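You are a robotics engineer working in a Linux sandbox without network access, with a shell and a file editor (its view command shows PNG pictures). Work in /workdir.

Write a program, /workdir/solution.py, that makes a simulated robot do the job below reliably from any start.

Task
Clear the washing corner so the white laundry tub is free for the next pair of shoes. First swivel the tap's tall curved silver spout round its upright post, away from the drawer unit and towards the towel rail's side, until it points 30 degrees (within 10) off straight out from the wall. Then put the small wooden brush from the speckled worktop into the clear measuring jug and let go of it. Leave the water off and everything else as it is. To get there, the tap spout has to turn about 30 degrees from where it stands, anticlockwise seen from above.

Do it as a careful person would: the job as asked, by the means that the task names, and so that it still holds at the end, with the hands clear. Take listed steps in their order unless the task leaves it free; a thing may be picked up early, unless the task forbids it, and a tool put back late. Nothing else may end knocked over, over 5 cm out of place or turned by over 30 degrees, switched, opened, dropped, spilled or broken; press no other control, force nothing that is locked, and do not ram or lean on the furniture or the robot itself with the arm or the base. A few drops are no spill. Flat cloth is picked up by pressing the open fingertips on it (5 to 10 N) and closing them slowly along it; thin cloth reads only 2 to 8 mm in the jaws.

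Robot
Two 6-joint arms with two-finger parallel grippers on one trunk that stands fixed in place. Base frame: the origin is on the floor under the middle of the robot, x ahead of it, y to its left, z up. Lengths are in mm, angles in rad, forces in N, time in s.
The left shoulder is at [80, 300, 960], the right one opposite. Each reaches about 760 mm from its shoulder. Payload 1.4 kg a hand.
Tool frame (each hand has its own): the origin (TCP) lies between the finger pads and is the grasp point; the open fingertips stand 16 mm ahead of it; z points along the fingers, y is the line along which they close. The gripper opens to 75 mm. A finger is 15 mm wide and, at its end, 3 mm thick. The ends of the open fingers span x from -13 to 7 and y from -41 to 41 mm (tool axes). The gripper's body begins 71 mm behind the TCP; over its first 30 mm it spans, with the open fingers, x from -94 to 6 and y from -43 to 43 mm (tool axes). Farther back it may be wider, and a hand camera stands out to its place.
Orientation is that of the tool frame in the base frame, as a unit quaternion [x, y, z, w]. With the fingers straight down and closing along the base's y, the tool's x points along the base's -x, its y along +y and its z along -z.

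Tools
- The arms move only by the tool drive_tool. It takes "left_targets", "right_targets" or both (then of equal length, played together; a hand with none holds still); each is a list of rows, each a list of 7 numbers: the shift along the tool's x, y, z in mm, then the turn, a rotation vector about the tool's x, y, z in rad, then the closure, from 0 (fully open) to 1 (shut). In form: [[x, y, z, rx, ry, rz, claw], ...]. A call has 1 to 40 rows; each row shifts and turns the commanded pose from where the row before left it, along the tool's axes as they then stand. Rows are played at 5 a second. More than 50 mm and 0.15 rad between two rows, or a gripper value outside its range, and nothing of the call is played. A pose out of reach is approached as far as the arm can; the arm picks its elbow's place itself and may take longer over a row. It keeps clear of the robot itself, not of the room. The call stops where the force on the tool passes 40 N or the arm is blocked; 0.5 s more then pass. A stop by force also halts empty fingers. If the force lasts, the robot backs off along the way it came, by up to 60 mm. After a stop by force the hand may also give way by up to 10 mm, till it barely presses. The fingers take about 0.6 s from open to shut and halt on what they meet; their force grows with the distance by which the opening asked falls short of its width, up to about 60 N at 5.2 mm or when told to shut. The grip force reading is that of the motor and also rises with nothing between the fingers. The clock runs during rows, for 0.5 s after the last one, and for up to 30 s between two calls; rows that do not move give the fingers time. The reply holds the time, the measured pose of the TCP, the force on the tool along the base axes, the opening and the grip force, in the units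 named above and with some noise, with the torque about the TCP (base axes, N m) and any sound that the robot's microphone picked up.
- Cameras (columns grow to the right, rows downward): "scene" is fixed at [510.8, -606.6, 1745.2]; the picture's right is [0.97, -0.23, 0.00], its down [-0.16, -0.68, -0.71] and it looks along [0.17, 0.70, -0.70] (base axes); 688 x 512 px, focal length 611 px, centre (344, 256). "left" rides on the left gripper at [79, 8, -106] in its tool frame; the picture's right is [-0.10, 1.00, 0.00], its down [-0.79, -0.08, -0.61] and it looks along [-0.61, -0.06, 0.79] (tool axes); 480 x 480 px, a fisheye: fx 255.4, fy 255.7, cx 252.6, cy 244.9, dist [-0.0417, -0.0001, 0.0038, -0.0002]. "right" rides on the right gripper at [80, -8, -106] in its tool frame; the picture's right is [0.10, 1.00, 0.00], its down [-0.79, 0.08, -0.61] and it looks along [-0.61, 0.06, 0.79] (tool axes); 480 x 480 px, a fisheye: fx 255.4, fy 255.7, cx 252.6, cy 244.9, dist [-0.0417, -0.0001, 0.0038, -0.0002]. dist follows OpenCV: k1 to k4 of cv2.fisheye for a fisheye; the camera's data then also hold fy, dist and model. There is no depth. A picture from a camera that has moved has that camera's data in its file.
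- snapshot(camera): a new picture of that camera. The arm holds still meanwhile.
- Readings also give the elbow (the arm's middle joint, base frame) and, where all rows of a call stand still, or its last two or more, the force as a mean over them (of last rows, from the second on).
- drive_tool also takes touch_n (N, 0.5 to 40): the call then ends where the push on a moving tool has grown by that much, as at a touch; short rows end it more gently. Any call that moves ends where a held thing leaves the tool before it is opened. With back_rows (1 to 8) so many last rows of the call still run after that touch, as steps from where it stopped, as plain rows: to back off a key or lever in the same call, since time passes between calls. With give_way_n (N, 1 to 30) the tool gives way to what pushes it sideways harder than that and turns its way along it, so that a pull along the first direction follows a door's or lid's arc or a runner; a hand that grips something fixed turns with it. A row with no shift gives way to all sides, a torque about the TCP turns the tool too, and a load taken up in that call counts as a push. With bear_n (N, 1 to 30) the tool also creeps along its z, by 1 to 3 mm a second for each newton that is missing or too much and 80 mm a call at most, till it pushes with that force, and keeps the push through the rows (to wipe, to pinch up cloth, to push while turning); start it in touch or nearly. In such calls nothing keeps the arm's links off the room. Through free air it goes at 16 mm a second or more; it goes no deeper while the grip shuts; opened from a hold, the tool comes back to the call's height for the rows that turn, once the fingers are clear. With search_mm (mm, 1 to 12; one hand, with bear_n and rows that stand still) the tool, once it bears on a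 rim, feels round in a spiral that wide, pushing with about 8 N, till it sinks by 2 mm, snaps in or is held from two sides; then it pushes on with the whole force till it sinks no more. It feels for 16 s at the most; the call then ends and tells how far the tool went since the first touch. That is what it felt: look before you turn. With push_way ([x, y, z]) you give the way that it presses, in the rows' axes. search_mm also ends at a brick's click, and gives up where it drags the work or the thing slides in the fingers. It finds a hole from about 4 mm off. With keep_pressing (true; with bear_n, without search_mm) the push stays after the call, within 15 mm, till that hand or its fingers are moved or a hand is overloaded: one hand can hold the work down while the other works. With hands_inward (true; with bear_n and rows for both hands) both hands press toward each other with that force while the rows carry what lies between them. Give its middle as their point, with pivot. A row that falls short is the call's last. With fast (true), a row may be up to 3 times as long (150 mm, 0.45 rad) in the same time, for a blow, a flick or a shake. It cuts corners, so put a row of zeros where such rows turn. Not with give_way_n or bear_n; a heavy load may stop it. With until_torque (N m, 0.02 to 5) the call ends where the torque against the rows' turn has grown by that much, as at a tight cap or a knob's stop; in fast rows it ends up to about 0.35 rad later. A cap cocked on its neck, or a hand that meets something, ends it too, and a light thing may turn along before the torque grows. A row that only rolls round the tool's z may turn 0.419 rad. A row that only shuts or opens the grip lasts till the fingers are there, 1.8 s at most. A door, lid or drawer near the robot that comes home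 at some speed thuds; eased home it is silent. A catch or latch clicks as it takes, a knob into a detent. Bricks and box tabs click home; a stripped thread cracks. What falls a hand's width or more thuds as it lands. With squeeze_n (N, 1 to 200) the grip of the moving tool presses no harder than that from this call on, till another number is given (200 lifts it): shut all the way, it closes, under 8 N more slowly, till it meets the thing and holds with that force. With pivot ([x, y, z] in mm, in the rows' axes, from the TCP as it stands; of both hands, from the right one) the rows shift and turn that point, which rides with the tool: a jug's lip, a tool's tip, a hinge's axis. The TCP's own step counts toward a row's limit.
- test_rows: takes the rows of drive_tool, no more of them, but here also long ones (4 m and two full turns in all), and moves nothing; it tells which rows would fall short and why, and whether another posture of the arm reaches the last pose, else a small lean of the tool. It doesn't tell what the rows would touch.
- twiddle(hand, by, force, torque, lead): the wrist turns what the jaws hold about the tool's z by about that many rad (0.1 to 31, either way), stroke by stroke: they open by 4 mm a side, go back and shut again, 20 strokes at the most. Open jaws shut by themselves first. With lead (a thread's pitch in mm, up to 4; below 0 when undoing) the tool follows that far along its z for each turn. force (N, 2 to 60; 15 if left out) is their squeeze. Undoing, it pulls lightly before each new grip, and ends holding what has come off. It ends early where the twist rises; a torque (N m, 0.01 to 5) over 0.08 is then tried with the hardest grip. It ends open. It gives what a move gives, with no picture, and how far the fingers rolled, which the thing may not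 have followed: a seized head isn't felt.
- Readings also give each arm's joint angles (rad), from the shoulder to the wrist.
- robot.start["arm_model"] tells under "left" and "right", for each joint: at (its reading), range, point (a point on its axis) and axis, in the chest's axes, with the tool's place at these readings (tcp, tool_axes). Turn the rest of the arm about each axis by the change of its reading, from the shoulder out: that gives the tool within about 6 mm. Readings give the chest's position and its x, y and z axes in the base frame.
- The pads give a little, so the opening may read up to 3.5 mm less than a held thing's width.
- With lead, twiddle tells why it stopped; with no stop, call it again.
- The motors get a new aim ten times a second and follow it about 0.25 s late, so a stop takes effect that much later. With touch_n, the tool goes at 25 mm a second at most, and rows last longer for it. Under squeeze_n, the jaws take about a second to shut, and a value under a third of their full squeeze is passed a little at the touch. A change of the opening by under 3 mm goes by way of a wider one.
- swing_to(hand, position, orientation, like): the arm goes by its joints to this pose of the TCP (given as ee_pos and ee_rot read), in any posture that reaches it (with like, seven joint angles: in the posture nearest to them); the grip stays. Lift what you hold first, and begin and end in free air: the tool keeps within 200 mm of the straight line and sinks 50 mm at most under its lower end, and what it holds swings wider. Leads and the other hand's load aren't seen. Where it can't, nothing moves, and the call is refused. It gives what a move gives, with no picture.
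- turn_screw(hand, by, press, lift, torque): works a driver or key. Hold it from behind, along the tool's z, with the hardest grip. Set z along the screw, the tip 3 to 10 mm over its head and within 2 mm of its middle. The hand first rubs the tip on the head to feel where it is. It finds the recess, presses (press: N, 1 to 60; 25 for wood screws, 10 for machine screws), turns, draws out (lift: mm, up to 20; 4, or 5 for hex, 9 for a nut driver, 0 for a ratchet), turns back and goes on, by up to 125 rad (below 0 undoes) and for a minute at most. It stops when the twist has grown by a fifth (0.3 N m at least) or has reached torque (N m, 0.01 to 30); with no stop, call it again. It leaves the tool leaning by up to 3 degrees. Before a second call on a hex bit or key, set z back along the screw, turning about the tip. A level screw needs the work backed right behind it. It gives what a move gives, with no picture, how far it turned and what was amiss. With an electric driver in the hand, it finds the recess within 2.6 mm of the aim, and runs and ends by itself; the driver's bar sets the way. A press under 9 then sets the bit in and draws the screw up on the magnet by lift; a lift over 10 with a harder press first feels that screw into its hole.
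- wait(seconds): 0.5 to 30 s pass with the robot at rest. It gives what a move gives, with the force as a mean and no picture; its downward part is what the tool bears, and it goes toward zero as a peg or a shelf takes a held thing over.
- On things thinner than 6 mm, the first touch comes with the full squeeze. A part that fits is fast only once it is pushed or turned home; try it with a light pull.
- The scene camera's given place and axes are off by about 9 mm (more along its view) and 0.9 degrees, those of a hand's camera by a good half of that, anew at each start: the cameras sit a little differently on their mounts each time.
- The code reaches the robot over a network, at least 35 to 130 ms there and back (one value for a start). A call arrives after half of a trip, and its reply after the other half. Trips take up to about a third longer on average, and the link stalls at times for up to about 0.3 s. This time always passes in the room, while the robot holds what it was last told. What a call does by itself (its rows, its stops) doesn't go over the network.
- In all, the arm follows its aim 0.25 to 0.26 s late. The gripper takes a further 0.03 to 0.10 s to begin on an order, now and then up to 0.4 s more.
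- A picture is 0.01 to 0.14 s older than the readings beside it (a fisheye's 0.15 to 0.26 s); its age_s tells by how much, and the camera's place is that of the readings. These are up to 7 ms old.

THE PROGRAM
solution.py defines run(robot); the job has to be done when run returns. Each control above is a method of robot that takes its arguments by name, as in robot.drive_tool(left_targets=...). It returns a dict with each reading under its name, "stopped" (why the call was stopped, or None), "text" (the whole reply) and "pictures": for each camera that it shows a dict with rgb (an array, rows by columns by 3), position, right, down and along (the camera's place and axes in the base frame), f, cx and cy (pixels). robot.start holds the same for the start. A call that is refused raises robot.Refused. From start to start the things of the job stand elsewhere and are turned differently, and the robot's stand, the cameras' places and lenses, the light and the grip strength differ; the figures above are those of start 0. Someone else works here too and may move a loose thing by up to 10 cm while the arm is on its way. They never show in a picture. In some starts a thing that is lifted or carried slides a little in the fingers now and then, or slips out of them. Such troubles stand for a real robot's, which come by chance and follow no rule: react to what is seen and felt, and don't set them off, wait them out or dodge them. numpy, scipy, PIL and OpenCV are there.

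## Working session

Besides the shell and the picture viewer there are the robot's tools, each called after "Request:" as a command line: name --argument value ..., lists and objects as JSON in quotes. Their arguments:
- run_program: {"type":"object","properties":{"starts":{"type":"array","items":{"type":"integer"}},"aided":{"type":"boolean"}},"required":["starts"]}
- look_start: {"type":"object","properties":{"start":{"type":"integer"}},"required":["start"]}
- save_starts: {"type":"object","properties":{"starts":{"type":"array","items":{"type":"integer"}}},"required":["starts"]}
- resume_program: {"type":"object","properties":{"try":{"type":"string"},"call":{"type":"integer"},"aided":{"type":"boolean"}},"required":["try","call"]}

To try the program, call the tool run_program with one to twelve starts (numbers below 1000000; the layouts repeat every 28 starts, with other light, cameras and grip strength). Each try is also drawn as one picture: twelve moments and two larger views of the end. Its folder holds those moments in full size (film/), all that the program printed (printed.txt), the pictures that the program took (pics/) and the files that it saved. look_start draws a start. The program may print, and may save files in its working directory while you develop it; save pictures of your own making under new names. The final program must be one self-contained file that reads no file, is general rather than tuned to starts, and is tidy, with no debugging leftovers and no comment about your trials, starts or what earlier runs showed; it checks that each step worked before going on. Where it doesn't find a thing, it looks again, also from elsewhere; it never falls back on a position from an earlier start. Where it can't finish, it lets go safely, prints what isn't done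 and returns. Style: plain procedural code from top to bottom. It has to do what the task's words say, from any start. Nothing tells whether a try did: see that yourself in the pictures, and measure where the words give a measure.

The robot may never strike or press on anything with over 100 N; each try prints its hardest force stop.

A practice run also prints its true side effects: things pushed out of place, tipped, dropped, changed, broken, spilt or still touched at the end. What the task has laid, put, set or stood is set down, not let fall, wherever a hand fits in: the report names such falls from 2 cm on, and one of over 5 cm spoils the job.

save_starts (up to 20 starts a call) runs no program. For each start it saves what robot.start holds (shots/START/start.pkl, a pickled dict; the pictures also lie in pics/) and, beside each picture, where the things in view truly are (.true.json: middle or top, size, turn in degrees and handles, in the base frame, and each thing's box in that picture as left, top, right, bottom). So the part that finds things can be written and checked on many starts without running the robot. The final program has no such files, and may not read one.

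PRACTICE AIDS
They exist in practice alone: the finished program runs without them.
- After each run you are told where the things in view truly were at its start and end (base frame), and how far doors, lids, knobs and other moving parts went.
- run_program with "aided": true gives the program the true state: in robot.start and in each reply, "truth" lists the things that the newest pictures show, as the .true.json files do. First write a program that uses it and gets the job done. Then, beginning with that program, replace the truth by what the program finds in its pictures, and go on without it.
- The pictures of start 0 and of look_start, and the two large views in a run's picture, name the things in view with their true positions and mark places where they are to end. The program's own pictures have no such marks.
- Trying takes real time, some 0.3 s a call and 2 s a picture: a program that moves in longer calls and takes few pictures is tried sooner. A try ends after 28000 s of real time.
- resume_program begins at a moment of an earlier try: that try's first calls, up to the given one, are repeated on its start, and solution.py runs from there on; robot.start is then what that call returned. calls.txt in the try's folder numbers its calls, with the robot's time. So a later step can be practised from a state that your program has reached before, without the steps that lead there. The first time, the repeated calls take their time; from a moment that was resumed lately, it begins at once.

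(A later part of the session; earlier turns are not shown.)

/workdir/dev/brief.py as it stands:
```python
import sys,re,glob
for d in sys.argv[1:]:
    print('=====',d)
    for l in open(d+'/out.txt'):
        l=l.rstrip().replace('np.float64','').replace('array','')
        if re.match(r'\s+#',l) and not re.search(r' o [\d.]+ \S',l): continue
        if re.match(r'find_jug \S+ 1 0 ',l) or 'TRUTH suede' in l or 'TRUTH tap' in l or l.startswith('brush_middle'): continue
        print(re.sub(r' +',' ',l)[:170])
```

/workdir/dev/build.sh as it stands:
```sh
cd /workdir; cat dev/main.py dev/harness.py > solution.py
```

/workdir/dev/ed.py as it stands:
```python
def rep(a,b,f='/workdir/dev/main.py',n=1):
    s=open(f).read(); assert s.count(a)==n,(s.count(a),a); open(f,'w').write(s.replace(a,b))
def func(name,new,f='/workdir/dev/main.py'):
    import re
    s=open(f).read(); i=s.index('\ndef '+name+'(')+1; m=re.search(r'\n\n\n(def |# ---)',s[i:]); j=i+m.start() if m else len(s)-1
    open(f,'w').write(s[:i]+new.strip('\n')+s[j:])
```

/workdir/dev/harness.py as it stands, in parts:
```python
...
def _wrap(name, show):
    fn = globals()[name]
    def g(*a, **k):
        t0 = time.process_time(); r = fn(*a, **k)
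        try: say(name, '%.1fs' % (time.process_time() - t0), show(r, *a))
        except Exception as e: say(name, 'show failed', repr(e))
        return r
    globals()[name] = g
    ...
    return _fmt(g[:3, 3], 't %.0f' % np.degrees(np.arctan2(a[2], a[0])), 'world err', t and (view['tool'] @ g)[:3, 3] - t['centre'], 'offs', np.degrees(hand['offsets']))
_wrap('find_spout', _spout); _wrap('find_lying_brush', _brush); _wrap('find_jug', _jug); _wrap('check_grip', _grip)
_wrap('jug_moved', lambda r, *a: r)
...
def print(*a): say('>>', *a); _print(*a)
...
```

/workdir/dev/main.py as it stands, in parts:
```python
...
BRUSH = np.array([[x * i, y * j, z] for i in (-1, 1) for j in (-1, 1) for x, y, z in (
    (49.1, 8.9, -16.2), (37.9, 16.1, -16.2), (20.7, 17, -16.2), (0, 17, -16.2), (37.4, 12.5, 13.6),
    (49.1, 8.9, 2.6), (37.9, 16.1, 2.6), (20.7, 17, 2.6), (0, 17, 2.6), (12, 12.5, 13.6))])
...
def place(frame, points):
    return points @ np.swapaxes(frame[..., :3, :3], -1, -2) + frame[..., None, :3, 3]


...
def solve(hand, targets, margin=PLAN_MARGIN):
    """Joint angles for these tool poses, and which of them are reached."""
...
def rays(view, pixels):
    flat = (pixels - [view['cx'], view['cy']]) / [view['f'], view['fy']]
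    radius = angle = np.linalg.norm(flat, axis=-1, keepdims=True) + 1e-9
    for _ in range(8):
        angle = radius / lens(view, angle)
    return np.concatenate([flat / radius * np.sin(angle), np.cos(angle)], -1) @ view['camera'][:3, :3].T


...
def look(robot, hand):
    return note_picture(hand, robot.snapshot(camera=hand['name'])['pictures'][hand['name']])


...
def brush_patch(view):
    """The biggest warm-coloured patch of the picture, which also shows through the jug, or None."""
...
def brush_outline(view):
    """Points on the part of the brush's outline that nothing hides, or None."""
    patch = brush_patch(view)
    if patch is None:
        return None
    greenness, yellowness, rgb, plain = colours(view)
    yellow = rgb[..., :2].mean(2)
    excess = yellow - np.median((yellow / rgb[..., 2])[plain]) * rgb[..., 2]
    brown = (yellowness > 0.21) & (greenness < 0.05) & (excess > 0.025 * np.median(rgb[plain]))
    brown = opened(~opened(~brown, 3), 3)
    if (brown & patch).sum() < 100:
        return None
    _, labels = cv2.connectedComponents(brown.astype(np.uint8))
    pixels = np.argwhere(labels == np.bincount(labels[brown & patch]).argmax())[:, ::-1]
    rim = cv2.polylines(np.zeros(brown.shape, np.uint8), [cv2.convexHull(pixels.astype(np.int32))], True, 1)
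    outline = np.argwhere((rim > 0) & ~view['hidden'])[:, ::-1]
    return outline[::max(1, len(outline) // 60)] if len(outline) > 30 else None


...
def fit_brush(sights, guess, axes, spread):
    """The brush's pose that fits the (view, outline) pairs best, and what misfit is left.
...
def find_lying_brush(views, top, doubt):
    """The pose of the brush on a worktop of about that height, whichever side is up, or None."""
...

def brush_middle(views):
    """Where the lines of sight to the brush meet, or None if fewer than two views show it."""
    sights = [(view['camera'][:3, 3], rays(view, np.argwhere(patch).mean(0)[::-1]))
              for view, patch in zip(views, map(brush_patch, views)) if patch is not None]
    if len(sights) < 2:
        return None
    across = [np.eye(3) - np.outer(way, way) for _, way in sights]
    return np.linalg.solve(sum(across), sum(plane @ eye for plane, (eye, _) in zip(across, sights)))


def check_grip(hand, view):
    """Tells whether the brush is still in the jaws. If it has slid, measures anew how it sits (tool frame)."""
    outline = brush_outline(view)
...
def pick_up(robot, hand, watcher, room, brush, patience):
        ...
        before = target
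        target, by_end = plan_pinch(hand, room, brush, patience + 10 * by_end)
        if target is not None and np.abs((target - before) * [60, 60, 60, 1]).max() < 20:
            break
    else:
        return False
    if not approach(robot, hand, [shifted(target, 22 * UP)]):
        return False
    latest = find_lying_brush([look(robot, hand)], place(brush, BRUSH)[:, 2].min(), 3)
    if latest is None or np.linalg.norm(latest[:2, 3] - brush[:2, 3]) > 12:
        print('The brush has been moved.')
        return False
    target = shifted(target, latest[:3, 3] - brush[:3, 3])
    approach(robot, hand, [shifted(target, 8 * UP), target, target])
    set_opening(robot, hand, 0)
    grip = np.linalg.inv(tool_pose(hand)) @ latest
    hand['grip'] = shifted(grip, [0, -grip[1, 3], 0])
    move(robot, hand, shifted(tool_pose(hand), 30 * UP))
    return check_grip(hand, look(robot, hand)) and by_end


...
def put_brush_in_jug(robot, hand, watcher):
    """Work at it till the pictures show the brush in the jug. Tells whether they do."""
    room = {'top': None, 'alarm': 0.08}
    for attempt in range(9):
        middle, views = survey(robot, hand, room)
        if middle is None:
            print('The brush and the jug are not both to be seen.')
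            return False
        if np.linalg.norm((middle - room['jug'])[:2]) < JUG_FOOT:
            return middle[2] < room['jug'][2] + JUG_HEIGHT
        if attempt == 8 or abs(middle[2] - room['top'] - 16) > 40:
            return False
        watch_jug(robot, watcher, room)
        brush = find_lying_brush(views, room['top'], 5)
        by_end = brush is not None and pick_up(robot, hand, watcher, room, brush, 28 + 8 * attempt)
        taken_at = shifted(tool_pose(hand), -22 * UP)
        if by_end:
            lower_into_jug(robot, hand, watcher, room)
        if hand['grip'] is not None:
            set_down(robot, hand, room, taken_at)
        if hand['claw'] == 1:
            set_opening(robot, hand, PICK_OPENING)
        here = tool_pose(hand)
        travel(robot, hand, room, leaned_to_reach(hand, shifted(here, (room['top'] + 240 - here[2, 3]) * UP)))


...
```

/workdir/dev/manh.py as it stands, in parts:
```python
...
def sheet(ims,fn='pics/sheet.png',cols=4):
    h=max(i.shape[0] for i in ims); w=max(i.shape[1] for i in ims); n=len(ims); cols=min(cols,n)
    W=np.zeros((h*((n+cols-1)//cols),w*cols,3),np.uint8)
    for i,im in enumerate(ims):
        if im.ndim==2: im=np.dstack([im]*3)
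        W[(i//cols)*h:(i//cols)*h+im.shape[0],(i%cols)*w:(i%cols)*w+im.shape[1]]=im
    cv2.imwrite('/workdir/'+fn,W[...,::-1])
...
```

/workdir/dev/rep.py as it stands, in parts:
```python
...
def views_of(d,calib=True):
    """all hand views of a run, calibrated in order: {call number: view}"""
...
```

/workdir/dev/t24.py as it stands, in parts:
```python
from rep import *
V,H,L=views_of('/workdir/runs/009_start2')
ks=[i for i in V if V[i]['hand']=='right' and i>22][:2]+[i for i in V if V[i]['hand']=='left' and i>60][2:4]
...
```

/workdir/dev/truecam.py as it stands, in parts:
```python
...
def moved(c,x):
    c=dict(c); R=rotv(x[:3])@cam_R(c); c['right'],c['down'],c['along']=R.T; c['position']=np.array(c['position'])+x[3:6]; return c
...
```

Request:
run_program --starts '[2,7,18,3]' --aided true

```text
start 2: the program ran to its end; ended at 231 s after 131 calls; force stops 0; side effects: none; picture: runs/010_start2/film.png
truly, at the start (base frame, mm): tap spout middle [917.0, -300.0, 1130.0], turned to 0.0 degrees (shut 0.0, open 60.0); suede brush middle [520.0, 70.0, 885.0], turned -180.0 degrees; measuring jug middle [602.0, 188.0, 942.0], turned 22.0 degrees; kettle switch middle [623.0, 369.0, 908.0], turned to 0.0 degrees (shut 0.0, open 14.0); kettle base middle [679.0, 466.0, 881.0], turned -60.0 degrees; top drawer middle [692.0, 310.0, 744.0], slid to 0.0 (shut 0.0, open 445.0); kettle middle [695.0, 438.0, 984.0], turned -60.0 degrees; kettle lid middle [681.0, 463.0, 1085.0], turned to -0.0 degrees (shut 0.0, open 82.0); second drawer middle [692.0, 310.0, 609.0], slid to 0.0 (shut 0.0, open 445.0)
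truly, at the end (base frame, mm): tap spout middle [926.0, -336.0, 1130.0], turned to 27.5 degrees (shut 0.0, open 60.0); suede brush middle [588.0, 94.0, 924.0], turned -21.0 degrees; measuring jug middle [592.0, 105.0, 942.0], turned 19.0 degrees; kettle switch middle [623.0, 369.0, 908.0], turned to 0.0 degrees (shut 0.0, open 14.0); kettle lid middle [681.0, 463.0, 1085.0], turned to -0.0 degrees (shut 0.0, open 82.0); kettle middle [695.0, 438.0, 984.0], turned -60.0 degrees; kettle base middle [679.0, 466.0, 881.0], turned -60.0 degrees; top drawer middle [692.0, 310.0, 744.0], slid to 0.0 (shut 0.0, open 445.0)
truly, parts that move: tap spout turns from 0 (shut) to 60 (open) degrees: 0 at the start, 0 to 27.5 on the way, 27.5 at the end; kettle switch turns from 0 (shut) to 14 (open) degrees: 0 at the start, 0 to 0 on the way, 0 at the end; top drawer slides from 0 (shut) to 445 (open) mm: 0 at the start, 0 to 0 on the way, 0 at the end; kettle lid turns from 0 (shut) to 82 (open) degrees: -0 at the start, -0 to -0 on the way, -0 at the end; second drawer slides from 0 (shut) to 445 (open) mm: 0 at the start, 0 to 0 on the way, 0 at the end; hot tap turns from 0 (shut) to 85 (open) degrees: 0 at the start, 0 to 0 on the way, 0 at the end; cold tap turns from 0 (shut) to 85 (open) degrees: -0 at the start, -0 to -0 on the way, -0 at the end
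The spout stands at 0 degrees.
The spout stands at 28 degrees.
The brush has been moved.
The brush has been moved.
The jug may have been moved.
Done: the spout is turned and the brush is in the jug.

start 7: the program ran to its end; ended at 111 s after 63 calls; force stops 0; side effects: none; picture: runs/010_start7/film.png
truly, at the start (base frame, mm): tap spout middle [917.0, -350.0, 1130.0], turned to 0.0 degrees (shut 0.0, open 60.0); suede brush middle [503.0, 87.0, 885.0], turned -89.0 degrees; measuring jug middle [696.0, 39.0, 942.0], turned 54.0 degrees; kettle switch middle [623.0, 319.0, 908.0], turned to 0.0 degrees (shut 0.0, open 14.0); kettle base middle [679.0, 416.0, 881.0], turned -60.0 degrees; kettle middle [695.0, 388.0, 984.0], turned -60.0 degrees; top drawer middle [692.0, 260.0, 744.0], slid to 0.0 (shut 0.0, open 445.0); kettle lid middle [681.0, 413.0, 1085.0], turned to -0.0 degrees (shut 0.0, open 82.0); second drawer middle [692.0, 260.0, 609.0], slid to 0.0 (shut 0.0, open 445.0)
truly, at the end (base frame, mm): tap spout middle [926.0, -387.0, 1130.0], turned to 28.2 degrees (shut 0.0, open 60.0); suede brush middle [675.0, 33.0, 917.0], turned -32.0 degrees; measuring jug middle [695.0, 39.0, 942.0], turned 54.0 degrees; kettle switch middle [623.0, 319.0, 908.0], turned to 0.0 degrees (shut 0.0, open 14.0); kettle lid middle [681.0, 413.0, 1085.0], turned to -0.0 degrees (shut 0.0, open 82.0); kettle middle [695.0, 388.0, 984.0], turned -60.0 degrees; kettle base middle [679.0, 416.0, 881.0], turned -60.0 degrees; top drawer middle [692.0, 260.0, 744.0], slid to 0.0 (shut 0.0, open 445.0)
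truly, parts that move: tap spout turns from 0 (shut) to 60 (open) degrees: 0 at the start, 0 to 28.2 on the way, 28.2 at the end; kettle switch turns from 0 (shut) to 14 (open) degrees: 0 at the start, 0 to 0 on the way, 0 at the end; top drawer slides from 0 (shut) to 445 (open) mm: 0 at the start, 0 to 0 on the way, 0 at the end; kettle lid turns from 0 (shut) to 82 (open) degrees: -0 at the start, -0 to -0 on the way, -0 at the end; second drawer slides from 0 (shut) to 445 (open) mm: 0 at the start, 0 to 0 on the way, 0 at the end; hot tap turns from 0 (shut) to 85 (open) degrees: 0 at the start, 0 to 0 on the way, 0 at the end; cold tap turns from 0 (shut) to 85 (open) degrees: -0 at the start, -0 to -0 on the way, -0 at the end
The spout stands at 0 degrees.
The spout stands at 28 degrees.
Done: the spout is turned and the brush is in the jug.

start 18: the program ran to its end; ended at 101 s after 56 calls; force stops 0; side effects: none; picture: runs/010_start18/film.png
truly, at the start (base frame, mm): tap spout middle [917.0, -300.0, 1130.0], turned to 0.0 degrees (shut 0.0, open 60.0); suede brush middle [563.0, 40.0, 885.0], turned -4.0 degrees; measuring jug middle [555.0, 174.0, 942.0], turned 179.0 degrees; kettle switch middle [623.0, 369.0, 908.0], turned to 0.0 degrees (shut 0.0, open 14.0); kettle base middle [679.0, 466.0, 881.0], turned -60.0 degrees; top drawer middle [692.0, 310.0, 744.0], slid to 0.0 (shut 0.0, open 445.0); kettle middle [695.0, 438.0, 984.0], turned -60.0 degrees; kettle lid middle [681.0, 463.0, 1085.0], turned to -0.0 degrees (shut 0.0, open 82.0); second drawer middle [692.0, 310.0, 609.0], slid to 0.0 (shut 0.0, open 445.0)
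truly, at the end (base frame, mm): tap spout middle [926.0, -336.0, 1130.0], turned to 27.3 degrees (shut 0.0, open 60.0); suede brush middle [524.0, 383.0, 885.0], turned 86.0 degrees; measuring jug middle [555.0, 174.0, 942.0], turned 179.0 degrees; kettle switch middle [623.0, 369.0, 908.0], turned to 0.0 degrees (shut 0.0, open 14.0); kettle lid middle [681.0, 463.0, 1085.0], turned to -0.0 degrees (shut 0.0, open 82.0); kettle middle [695.0, 438.0, 984.0], turned -60.0 degrees; kettle base middle [679.0, 466.0, 881.0], turned -60.0 degrees; top drawer middle [692.0, 310.0, 744.0], slid to 0.0 (shut 0.0, open 445.0)
truly, parts that move: tap spout turns from 0 (shut) to 60 (open) degrees: 0 at the start, 0 to 27.3 on the way, 27.3 at the end; kettle switch turns from 0 (shut) to 14 (open) degrees: 0 at the start, 0 to 0 on the way, 0 at the end; top drawer slides from 0 (shut) to 445 (open) mm: 0 at the start, 0 to 0 on the way, 0 at the end; kettle lid turns from 0 (shut) to 82 (open) degrees: -0 at the start, -0 to -0 on the way, -0 at the end; second drawer slides from 0 (shut) to 445 (open) mm: 0 at the start, 0 to 0 on the way, 0 at the end; hot tap turns from 0 (shut) to 85 (open) degrees: 0 at the start, 0 to 0 on the way, 0 at the end; cold tap turns from 0 (shut) to 85 (open) degrees: -0 at the start, -0 to -0 on the way, -0 at the end
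The spout stands at 1 degrees.
The spout stands at 29 degrees.
Not done: the brush is not in the jug.

start 3: the program ran to its end; ended at 155 s after 95 calls; force stops 0; side effects: none; picture: runs/010_start3/film.png
truly, at the start (base frame, mm): tap spout middle [917.0, -350.0, 1130.0], turned to 0.0 degrees (shut 0.0, open 60.0); suede brush middle [520.0, 20.0, 885.0], turned -180.0 degrees; measuring jug middle [627.0, 151.0, 942.0], turned 161.0 degrees; kettle switch middle [623.0, 319.0, 908.0], turned to 0.0 degrees (shut 0.0, open 14.0); kettle base middle [679.0, 416.0, 881.0], turned -60.0 degrees; kettle middle [695.0, 388.0, 984.0], turned -60.0 degrees; top drawer middle [692.0, 260.0, 744.0], slid to 0.0 (shut 0.0, open 445.0); kettle lid middle [681.0, 413.0, 1085.0], turned to -0.0 degrees (shut 0.0, open 82.0); second drawer middle [692.0, 260.0, 609.0], slid to 0.0 (shut 0.0, open 445.0)
truly, at the end (base frame, mm): tap spout middle [925.0, -384.0, 1130.0], turned to 25.5 degrees (shut 0.0, open 60.0); suede brush middle [654.0, 139.0, 925.0], turned -17.0 degrees; measuring jug middle [628.0, 151.0, 942.0], turned 161.0 degrees; kettle switch middle [623.0, 319.0, 908.0], turned to 0.0 degrees (shut 0.0, open 14.0); kettle lid middle [681.0, 413.0, 1085.0], turned to -0.0 degrees (shut 0.0, open 82.0); kettle middle [695.0, 388.0, 984.0], turned -60.0 degrees; kettle base middle [679.0, 416.0, 881.0], turned -60.0 degrees; top drawer middle [692.0, 260.0, 744.0], slid to 0.0 (shut 0.0, open 445.0)
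truly, parts that move: tap spout turns from 0 (shut) to 60 (open) degrees: 0 at the start, 0 to 25.5 on the way, 25.5 at the end; kettle switch turns from 0 (shut) to 14 (open) degrees: 0 at the start, 0 to 0 on the way, 0 at the end; top drawer slides from 0 (shut) to 445 (open) mm: 0 at the start, 0 to 0 on the way, 0 at the end; kettle lid turns from 0 (shut) to 82 (open) degrees: -0 at the start, -0 to -0 on the way, -0 at the end; second drawer slides from 0 (shut) to 445 (open) mm: 0 at the start, 0 to 0 on the way, 0 at the end; hot tap turns from 0 (shut) to 85 (open) degrees: 0 at the start, 0 to 0 on the way, 0 at the end; cold tap turns from 0 (shut) to 85 (open) degrees: -0 at the start, -0 to -0 on the way, -0 at the end
The spout stands at 1 degrees.
The spout stands at 26 degrees.
Done: the spout is turned and the brush is in the jug.
```

```bash
cd /workdir; python dev/brief.py runs/010_start18 | tail -n +6; python dev/brief.py runs/010_start2 | grep -v "map_work\|find_handle" | tail -n +6
```

```text
find_spout 0.2s [ 992.9 -293.8 937.9 0.9] err [ -2.1 6.2 -12.1 0.9]
find_spout 0.5s [ 994.9 -292.8 935.9 28.8] err [ -0.1 7.2 -14.1 1.5]
>> The spout stands at 29 degrees.
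mount_shift 0.0s [-6.4 -4.1 -1.9]
find_lying_brush 0.3s [566.7 36.6 884.6] -4 up 1.0 err (([ 3.7, -3.4, -0.4]), (0.1))
find_jug 0.4s 3 250 [576.9 169.1 868. ] 14.1 err [ 7.5 -4.6 -2. ]
find_handle 0.0s 176 179.0
map_worktop 0.1s 472 9 868.0
find_lying_brush 0.3s [566.7 36.6 884.6] -4 up 1.0 err (([ 3.7, -3.4, -0.4]), (0.1))
plan_pinch 0.7s [556. 37.3 885.5] z [ 44. -3. -90.] x [-90. 6. -44.] False
find_lying_brush 0.1s [568.9 38.2 887.1] -4 up 1.0 err (([ 5.9, -1.8, 2.1]), (-0.2))
jug_moved 0.2s False
plan_pinch 0.8s [558.1 39. 888.1] z [ 44. -3. -90.] x [-90. 7. -44.] False
find_lying_brush 0.1s [568.2 39.4 886.6] -4 up 1.0 err (([ 5.2, -0.6, 1.6]), (-0.1))
check_grip 0.1s [-4.8 0. 9.3] t -26 world err [ 6.4 -0.9 1.6] offs [-0.3 0.4 0.4 4.5 0.1 2.4]
plan_set_down 0.9s [523.3 375.6 892.5] z [ 4. 44. -90.] x [ -7. -89. -44.]
find_jug 0.4s 3 250 [575.9 168.1 870. ] 14.8 err [ 6.5 -5.6 0. ]
find_handle 0.0s 180 179.0
map_worktop 0.1s 472 5 869.0
>> Not done: the brush is not in the jug.
find_spout 0.2s [ 996.9 -296. 937.9 0.3] err [ 1.9 4. -12.1 0.3]
find_spout 0.5s [ 994.9 -298. 934.9 27.6] err [ -0.1 2. -15.1 0.1]
>> The spout stands at 28 degrees.
mount_shift 0.0s [10.8 -2.9 5.7]
find_lying_brush 0.3s [518.7 70.5 886. ] 0 up 1.0 err (([-1.3, 0.5, 1. ]), (0.1))
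find_jug 0.3s 3 250 [586.9 183. 870.7] 10.1 err [-1.7 0.4 0.7]
find_lying_brush 0.3s [518.7 70.5 886. ] 0 up 1.0 err (([-1.3, 0.5, 1. ]), (0.1))
plan_pinch 0.7s [519.8 69.2 889.4] z [ 62. 7. -79.] x [-79. 5. -61.] False
find_lying_brush 0.1s [518. 70.5 888.1] -0 up 1.0 err (([-2. , 0.5, 3.1]), (-0.1))
jug_moved 0.1s False
plan_pinch 0.7s [533.1 69.2 890.3] z [ 77. 5. -64.] x [-64. 7. -76.] False
find_lying_brush 0.1s [391.6 58.3 887.3] 170 up 1.0 err (([-128.4, -11.7, 2.3]), (-10.1))
>> The brush has been moved.
find_jug 0.4s 3 250 [587.9 181. 870.2] 10.4 err [-0.7 -1.6 0.2]
find_lying_brush 0.4s [518.8 69.1 886.7] -0 up 1.0 err (([-1.2, -0.9, 1.7]), (-0.2))
plan_pinch 0.9s [519.9 67.8 888.8] z [ 62. 7. -79.] x [-79. 6. -61.] False
find_lying_brush 0.1s [517. 70.1 887.6] -0 up 1.0 err (([-3. , 0.1, 2.6]), (-0.2))
jug_moved 0.2s False
plan_pinch 0.9s [532.2 68.9 889.5] z [ 77. 5. -64.] x [-64. 7. -76.] False
find_lying_brush 0.2s [310.5 89.7 889.6] 178 up 1.0 err (([-209.5, 19.7, 4.6]), (-1.6))
>> The brush has been moved.
find_jug 0.4s 3 250 [585.9 182. 871.2] 10.7 err [-2.7 -0.6 1.2]
find_lying_brush 0.4s [517.4 69.9 887.7] -1 up 1.0 err (([-2.6, -0.1, 2.7]), (-0.8))
plan_pinch 0.9s [518.5 68.6 890.6] z [ 62. 6. -79.] x [-79. 6. -61.] False
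find_lying_brush 0.1s [516.8 70.6 887.6] -1 up 1.0 err (([-3.2, 0.6, 2.6]), (-0.6))
jug_moved 0.2s False
plan_pinch 0.9s [517.9 69.3 891. ] z [ 62. 6. -79.] x [-79. 6. -61.] False
find_lying_brush 0.1s [517.6 70. 887.6] -1 up 1.0 err (([-2.4, 0. , 2.6]), (-1.2))
check_grip 0.1s [-0. 0.2 -0. ] t -39 world err [-0.3 1. 1.4] offs [ 0.4 -0. -0. -0.4 -0.5 0.3]
plan_set_down 1.3s [516.2 312.9 893.9] z [ 40. 51. -76.] x [-29. -72. -63.]
find_jug 0.4s 3 250 [584.9 181. 870.7] 9.9 err [-3.7 -1.6 0.7]
find_lying_brush 0.3s [517.1 308.2 886.3] 57 up 1.0 err (([-1.9, -2.8, 1.3]), (0.5))
plan_pinch 0.1s [497.3 277.2 885.5] z [ 20. 32. -93.] x [50. 78. 37.] True
 TRUTH measuring jug [592.0, 105.0, 942.0] 19.0 0 None
find_lying_brush 0.1s [519.8 311.3 888.4] 57 up 1.0 err (([0.8, 0.3, 3.4]), (-0.3))
>> The jug may have been moved.
jug_moved 0.2s True
find_jug 0.4s 3 250 [578.9 99. 869.7] 8.7 err [ 0.5 -1.3 -0.3]
find_lying_brush 0.3s [517.1 308.9 886.9] 58 up 1.0 err (([-1.9, -2.1, 1.9]), (1.1))
plan_pinch 0.1s [497.7 277.6 885.4] z [ 20. 32. -93.] x [49. 79. 37.] True
find_lying_brush 0.1s [519.9 311.4 888.3] 57 up 1.0 err (([0.9, 0.4, 3.3]), (-0.1))
jug_moved 0.2s False
plan_pinch 0.1s [499.8 280.5 887.6] z [ 20. 31. -93.] x [51. 78. 37.] True
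find_lying_brush 0.1s [519.9 311.9 885.8] -123 up 1.0 err (([0.9, 0.9, 0.8]), (0.1))
check_grip 0.1s [33.6 0. 14.1] t 23 world err [0.4 1.3 1.8] offs [ 0.7 -0. -0. -0.4 -0.3 0.6]
find_jug 0.1s 1 130 [578.9 96. 869.2] 7.0 err [ 0.5 -4.3 -0.8]
check_grip 0.1s [33.6 0. 14.1] t 23 world err [-2.6 -2.2 0.3] offs [ 0.7 -0. -0. -0.4 -0.3 0.6]
plan_lowering 2.1s [595.7 89.4 968.2] z [ 60. -24. -77.] x [-71. 28. -64.] from 1122.0 fall 11.0
check_grip 0.1s [33.6 0. 14.1] t 23 world err [-2.8 -1.1 -0.5] offs [ 0.6 -0. -0. -0.4 -0.4 0.5]
jug_moved 0.2s False
find_jug 0.3s 3 250 [577.9 98. 870.2] 9.4 err [-0.5 -2.3 0.2]
>> Done: the spout is turned and the brush is in the jug.
```

```bash
cd /workdir/dev; cat > show.py <<'E'
from rep import *
import sys
ims=[]
for a in sys.argv[1:]:
    d,ks=a.split(':'); V,H,L=views_of('/workdir/runs/'+d)
    if not ks: print(d,[(i,V[i]['hand'][0]) for i in V]); continue
    for i in ks.split(','):
        v=V[int(i)]; im=v['rgb'].copy(); p=brush_patch(v); o=brush_outline(v)
        if p is not None:
            cs,_=cv2.findContours(p.astype(np.uint8),cv2.RETR_EXTERNAL,cv2.CHAIN_APPROX_NONE); cv2.drawContours(im,cs,-1,(255,0,0),1)
        if o is not None:
            for u in o: cv2.circle(im,tuple(int(x) for x in u),1,(0,255,0),-1)
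        cv2.putText(im,f'{d} #{i}',(4,14),0,0.45,(255,255,0),1); ims.append(im)
import os
if os.path.exists('/workdir/pics/sheet.png'): os.remove('/workdir/pics/sheet.png')
if ims: sheet(ims)
E
grep -n "snapshot.*left" ../runs/010_start18/out.txt | tail -4; grep "brush_middle" ../runs/010_start18/out.txt; grep "snapshot.*left" ../runs/010_start2/out.txt | head -6; python show.py 010_start18:47,49,51 010_start2:32,35
```

```text
72:   #41 snapshot {'camera': 'left'}
88:   #50 snapshot {'camera': 'left'}
90:   #52 snapshot {'camera': 'left'}
92:   #54 snapshot {'camera': 'left'}
brush_middle 0.1s [557.9  37.3 880.6]
brush_middle 0.1s [554.1 379.5 839.2]
   #23 snapshot {'camera': 'left'}
   #25 snapshot {'camera': 'left'}
   #27 snapshot {'camera': 'left'}
   #32 snapshot {'camera': 'left'}
   #35 snapshot {'camera': 'left'}
   #38 snapshot {'camera': 'left'}Traceback (most recent call last):
  File "/workdir/dev/show.py", line 8, in <module>
    v=V[int(i)]; im=v['rgb'].copy(); p=brush_patch(v); o=brush_outline(v)
      ~^^^^^^^^
KeyError: 47
```

```bash
cd /workdir/dev; python show.py 010_start18:50,52,54 010_start2:32,35,38
```

```text
(no output)
```

View /workdir/pics/sheet.png

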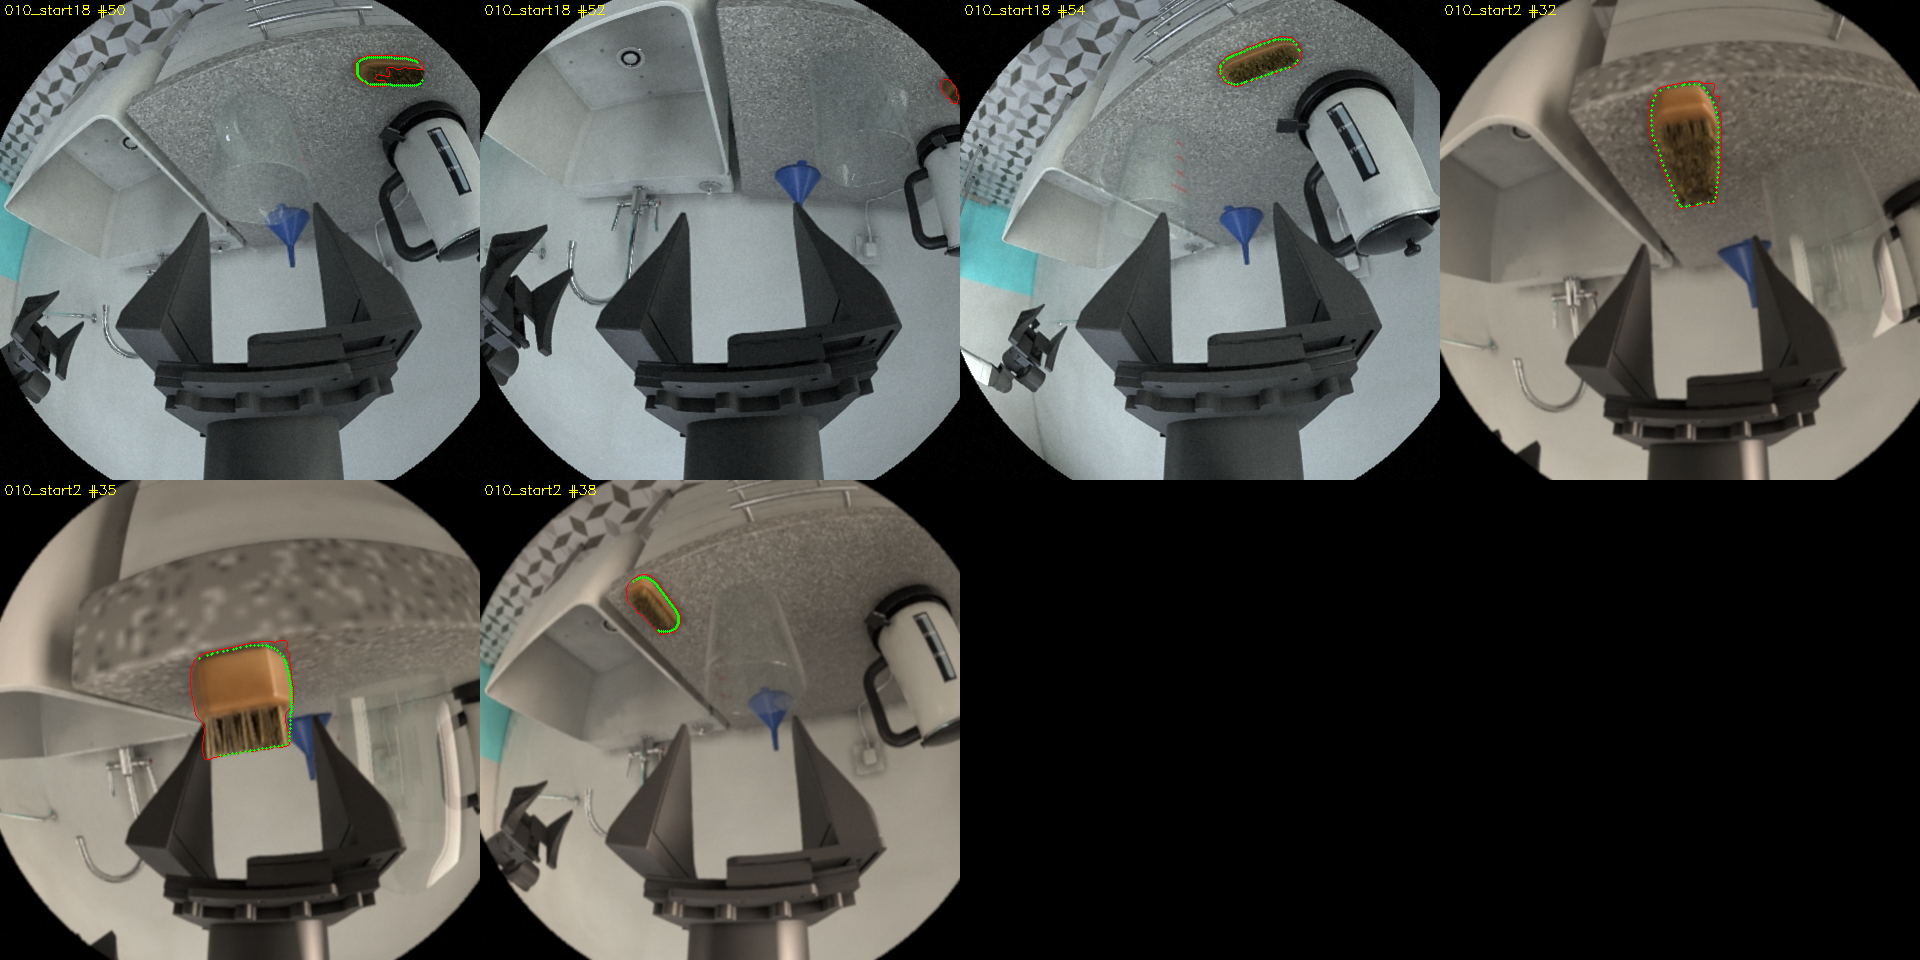

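```bash
cd /workdir/dev; cat > p4.py <<'E'
from ed import *
rep("outline[::max(1, len(outline) // 60)]","outline[::len(outline) // 120 * 2 + 1]")
func('brush_middle','''
def brush_middle(views):
    """Where the lines of sight to the brush meet, or None if fewer than two views show it."""
    planes, eyes = [], []
    for view, patch in zip(views, map(brush_patch, views)):
        if patch is not None:
            way = rays(view, np.array(cv2.minAreaRect(np.argwhere(patch)[:, ::-1].astype(np.int32))[0]))
            weight = 0.05 if (patch & view['hidden']).any() else 1
            planes.append(weight * (np.eye(3) - np.outer(way, way)))
            eyes.append(planes[-1] @ view['camera'][:3, 3])
    return np.linalg.solve(sum(planes), sum(eyes)) if len(eyes) > 1 else None
''')
rep('''def brush_middle(views):''','''def confirm_brush(view, brush):
    """The lying brush's pose refined from close by, or None if it no longer lies there."""
    outline = brush_outline(view)
    if outline is not None:
        latest, misfit = fit_brush([(view, outline)], brush, np.eye(3), [8, 8, 3, 1, 1, 5])
        if misfit < 1.5 and np.abs(place(latest, BRUSH) - place(brush, BRUSH)).max() < 12:
            return latest
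    print('The brush has been moved.')
    return None


def brush_middle(views):''')
rep("""    latest = find_lying_brush([look(robot, hand)], place(brush, BRUSH)[:, 2].min(), 3)
    if latest is None or np.linalg.norm(latest[:2, 3] - brush[:2, 3]) > 12:
        print('The brush has been moved.')
        return False
""","""    latest = confirm_brush(look(robot, hand), brush)
    if latest is None:
        return False
""")
rep("abs(middle[2] - room['top'] - 16) > 40","middle[2] < room['top'] - 60")
rep("_wrap('find_spout', _spout);","_wrap('confirm_brush', _brush); _wrap('find_spout', _spout);",'/workdir/dev/harness.py')
E
python p4.py; cat > t33.py <<'E'
from rep import *
import sys,glob
for d in sys.argv[1:]:
    V,H,L=views_of(d); print(d); ks=[i for i in V if V[i]['hand']=='left']
    for a,i in enumerate(ks):
        v=V[i]; t=v['truth']['suede brush']
        if a>=2 and i-ks[a-2]==4 and v['opening']>45 and v['tool'][2,3]>1080 and V[ks[a-2]]['tool'][2,3]>1080:
            m=brush_middle([V[k] for k in ks[a-2:a+1]]); print('  middle',i,None if m is None else m-t['centre'],t['centre'])
        if v['opening']>45 and v['tool'][2,3]<925:
            b=find_lying_brush([V[ks[a-1]]],870,5); ol=brush_outline(v); l,c=fit_brush([(v,ol)],b,np.eye(3),[8,8,3,1,1,5])
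            print('  confirm',i,b[:3,3]-t['centre'],l[:3,3]-t['centre'],'%.2f %.1f'%(c,np.abs(place(l,BRUSH)-place(b,BRUSH)).max()))
E
python t33.py ../runs/010_* ../runs/009_start10 ../runs/008_start0
```

```text
../runs/010_start18
  middle 27 [-5.3 -1.9 -1.8] [563.0, 40.0, 885.0]
  confirm 35 [ 5.5 -1.9  2.2] [ 5.3 -0.6  1.6] 0.09 1.7
  middle 54 [ 17.   -2.7 -21.9] [524.0, 383.0, 885.0]
../runs/010_start2
  middle 27 [-4.3  2.  -2.7] [520.0, 70.0, 885.0]
  confirm 35 [-2.   0.4  3.1] [-1.8 -0.3  2.9] 0.29 2.5
  middle 42 [-4.2  0.7 -2.5] [520.0, 70.0, 885.0]
  confirm 50 [-3.   0.1  2.6] [-1.9 -0.   2.7] 0.31 2.7
  middle 57 [-4.5  0.6 -1.6] [520.0, 70.0, 885.0]
  confirm 65 [-3.2  0.6  2.6] [-2.5  0.1  2.7] 0.31 1.0
  middle 82 [ 0.5 -3.7 -9.5] [519.0, 311.0, 885.0]
  middle 95 [ 0.5 -2.6 -7.4] [519.0, 311.0, 885.0]
  confirm 103 [0.9 0.3 3.3] [0.6 0.8 1.6] 0.20 1.7
  middle 129 [ 6.4 -4.5 -4.2] [588.0, 94.0, 924.0]
../runs/010_start3
  middle 27 [  3.9  -4.8 -11.8] [520.0, 20.0, 885.0]
  middle 55 [ 5.8  1.3 -8.9] [547.0, 35.0, 885.0]
  middle 93 [ 8.6 -5.5 23.3] [654.0, 139.0, 925.0]
../runs/010_start7
  middle 27 [  3.8  -0.7 -10.4] [503.0, 87.0, 885.0]
  confirm 35 [-0.3 -0.9  3.9] [-0.2 -0.4  2.9] 0.11 1.1
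  middle 61 [3.6 0.2 7.4] [675.0, 33.0, 917.0]
../runs/009_start10
  middle 27 [-5.4 -0.7 -2. ] [652.0, 102.0, 885.0]
  confirm 35 [2.1 1.4 2.9] [ 1.9 -0.4  3.5] 0.19 2.1
  middle 53 [ 1.7 -1.1 -4.9] [577.0, 133.0, 885.0]
  confirm 61 [ 0.1 -0.3  4.2] [ 0.4 -0.8  3. ] 0.18 1.3
  middle 88 [ 3.  -2.  10.7] [669.0, 221.0, 921.0]
../runs/008_start0
  middle 27 [ 1.7 -1.3 -3.5] [520.0, 70.0, 885.0]
  confirm 35 [1.5 1.2 0.1] [1.6 0.5 5. ] 0.17 5.0
  middle 53 [ 5.   1.4 -7.5] [531.0, 115.0, 885.0]
  confirm 61 [-0.5 -2.2  2. ] [-0.9 -2.1  1. ] 0.10 1.1
  middle 88 [ 8.2 -5.8  2. ] [659.0, 193.0, 923.0]
  middle 90 [ 8.2 -6.3  2.4] [659.0, 193.0, 923.0]
  middle 92 [ 4.6 -4.7  3.4] [659.0, 193.0, 923.0]
  middle 94 [ 0.9 -4.9  5.8] [659.0, 193.0, 923.0]
```

```bash
cd /workdir/dev; sh build.sh; cd ..; python -c "import solution"
```

```text
(no output)
```

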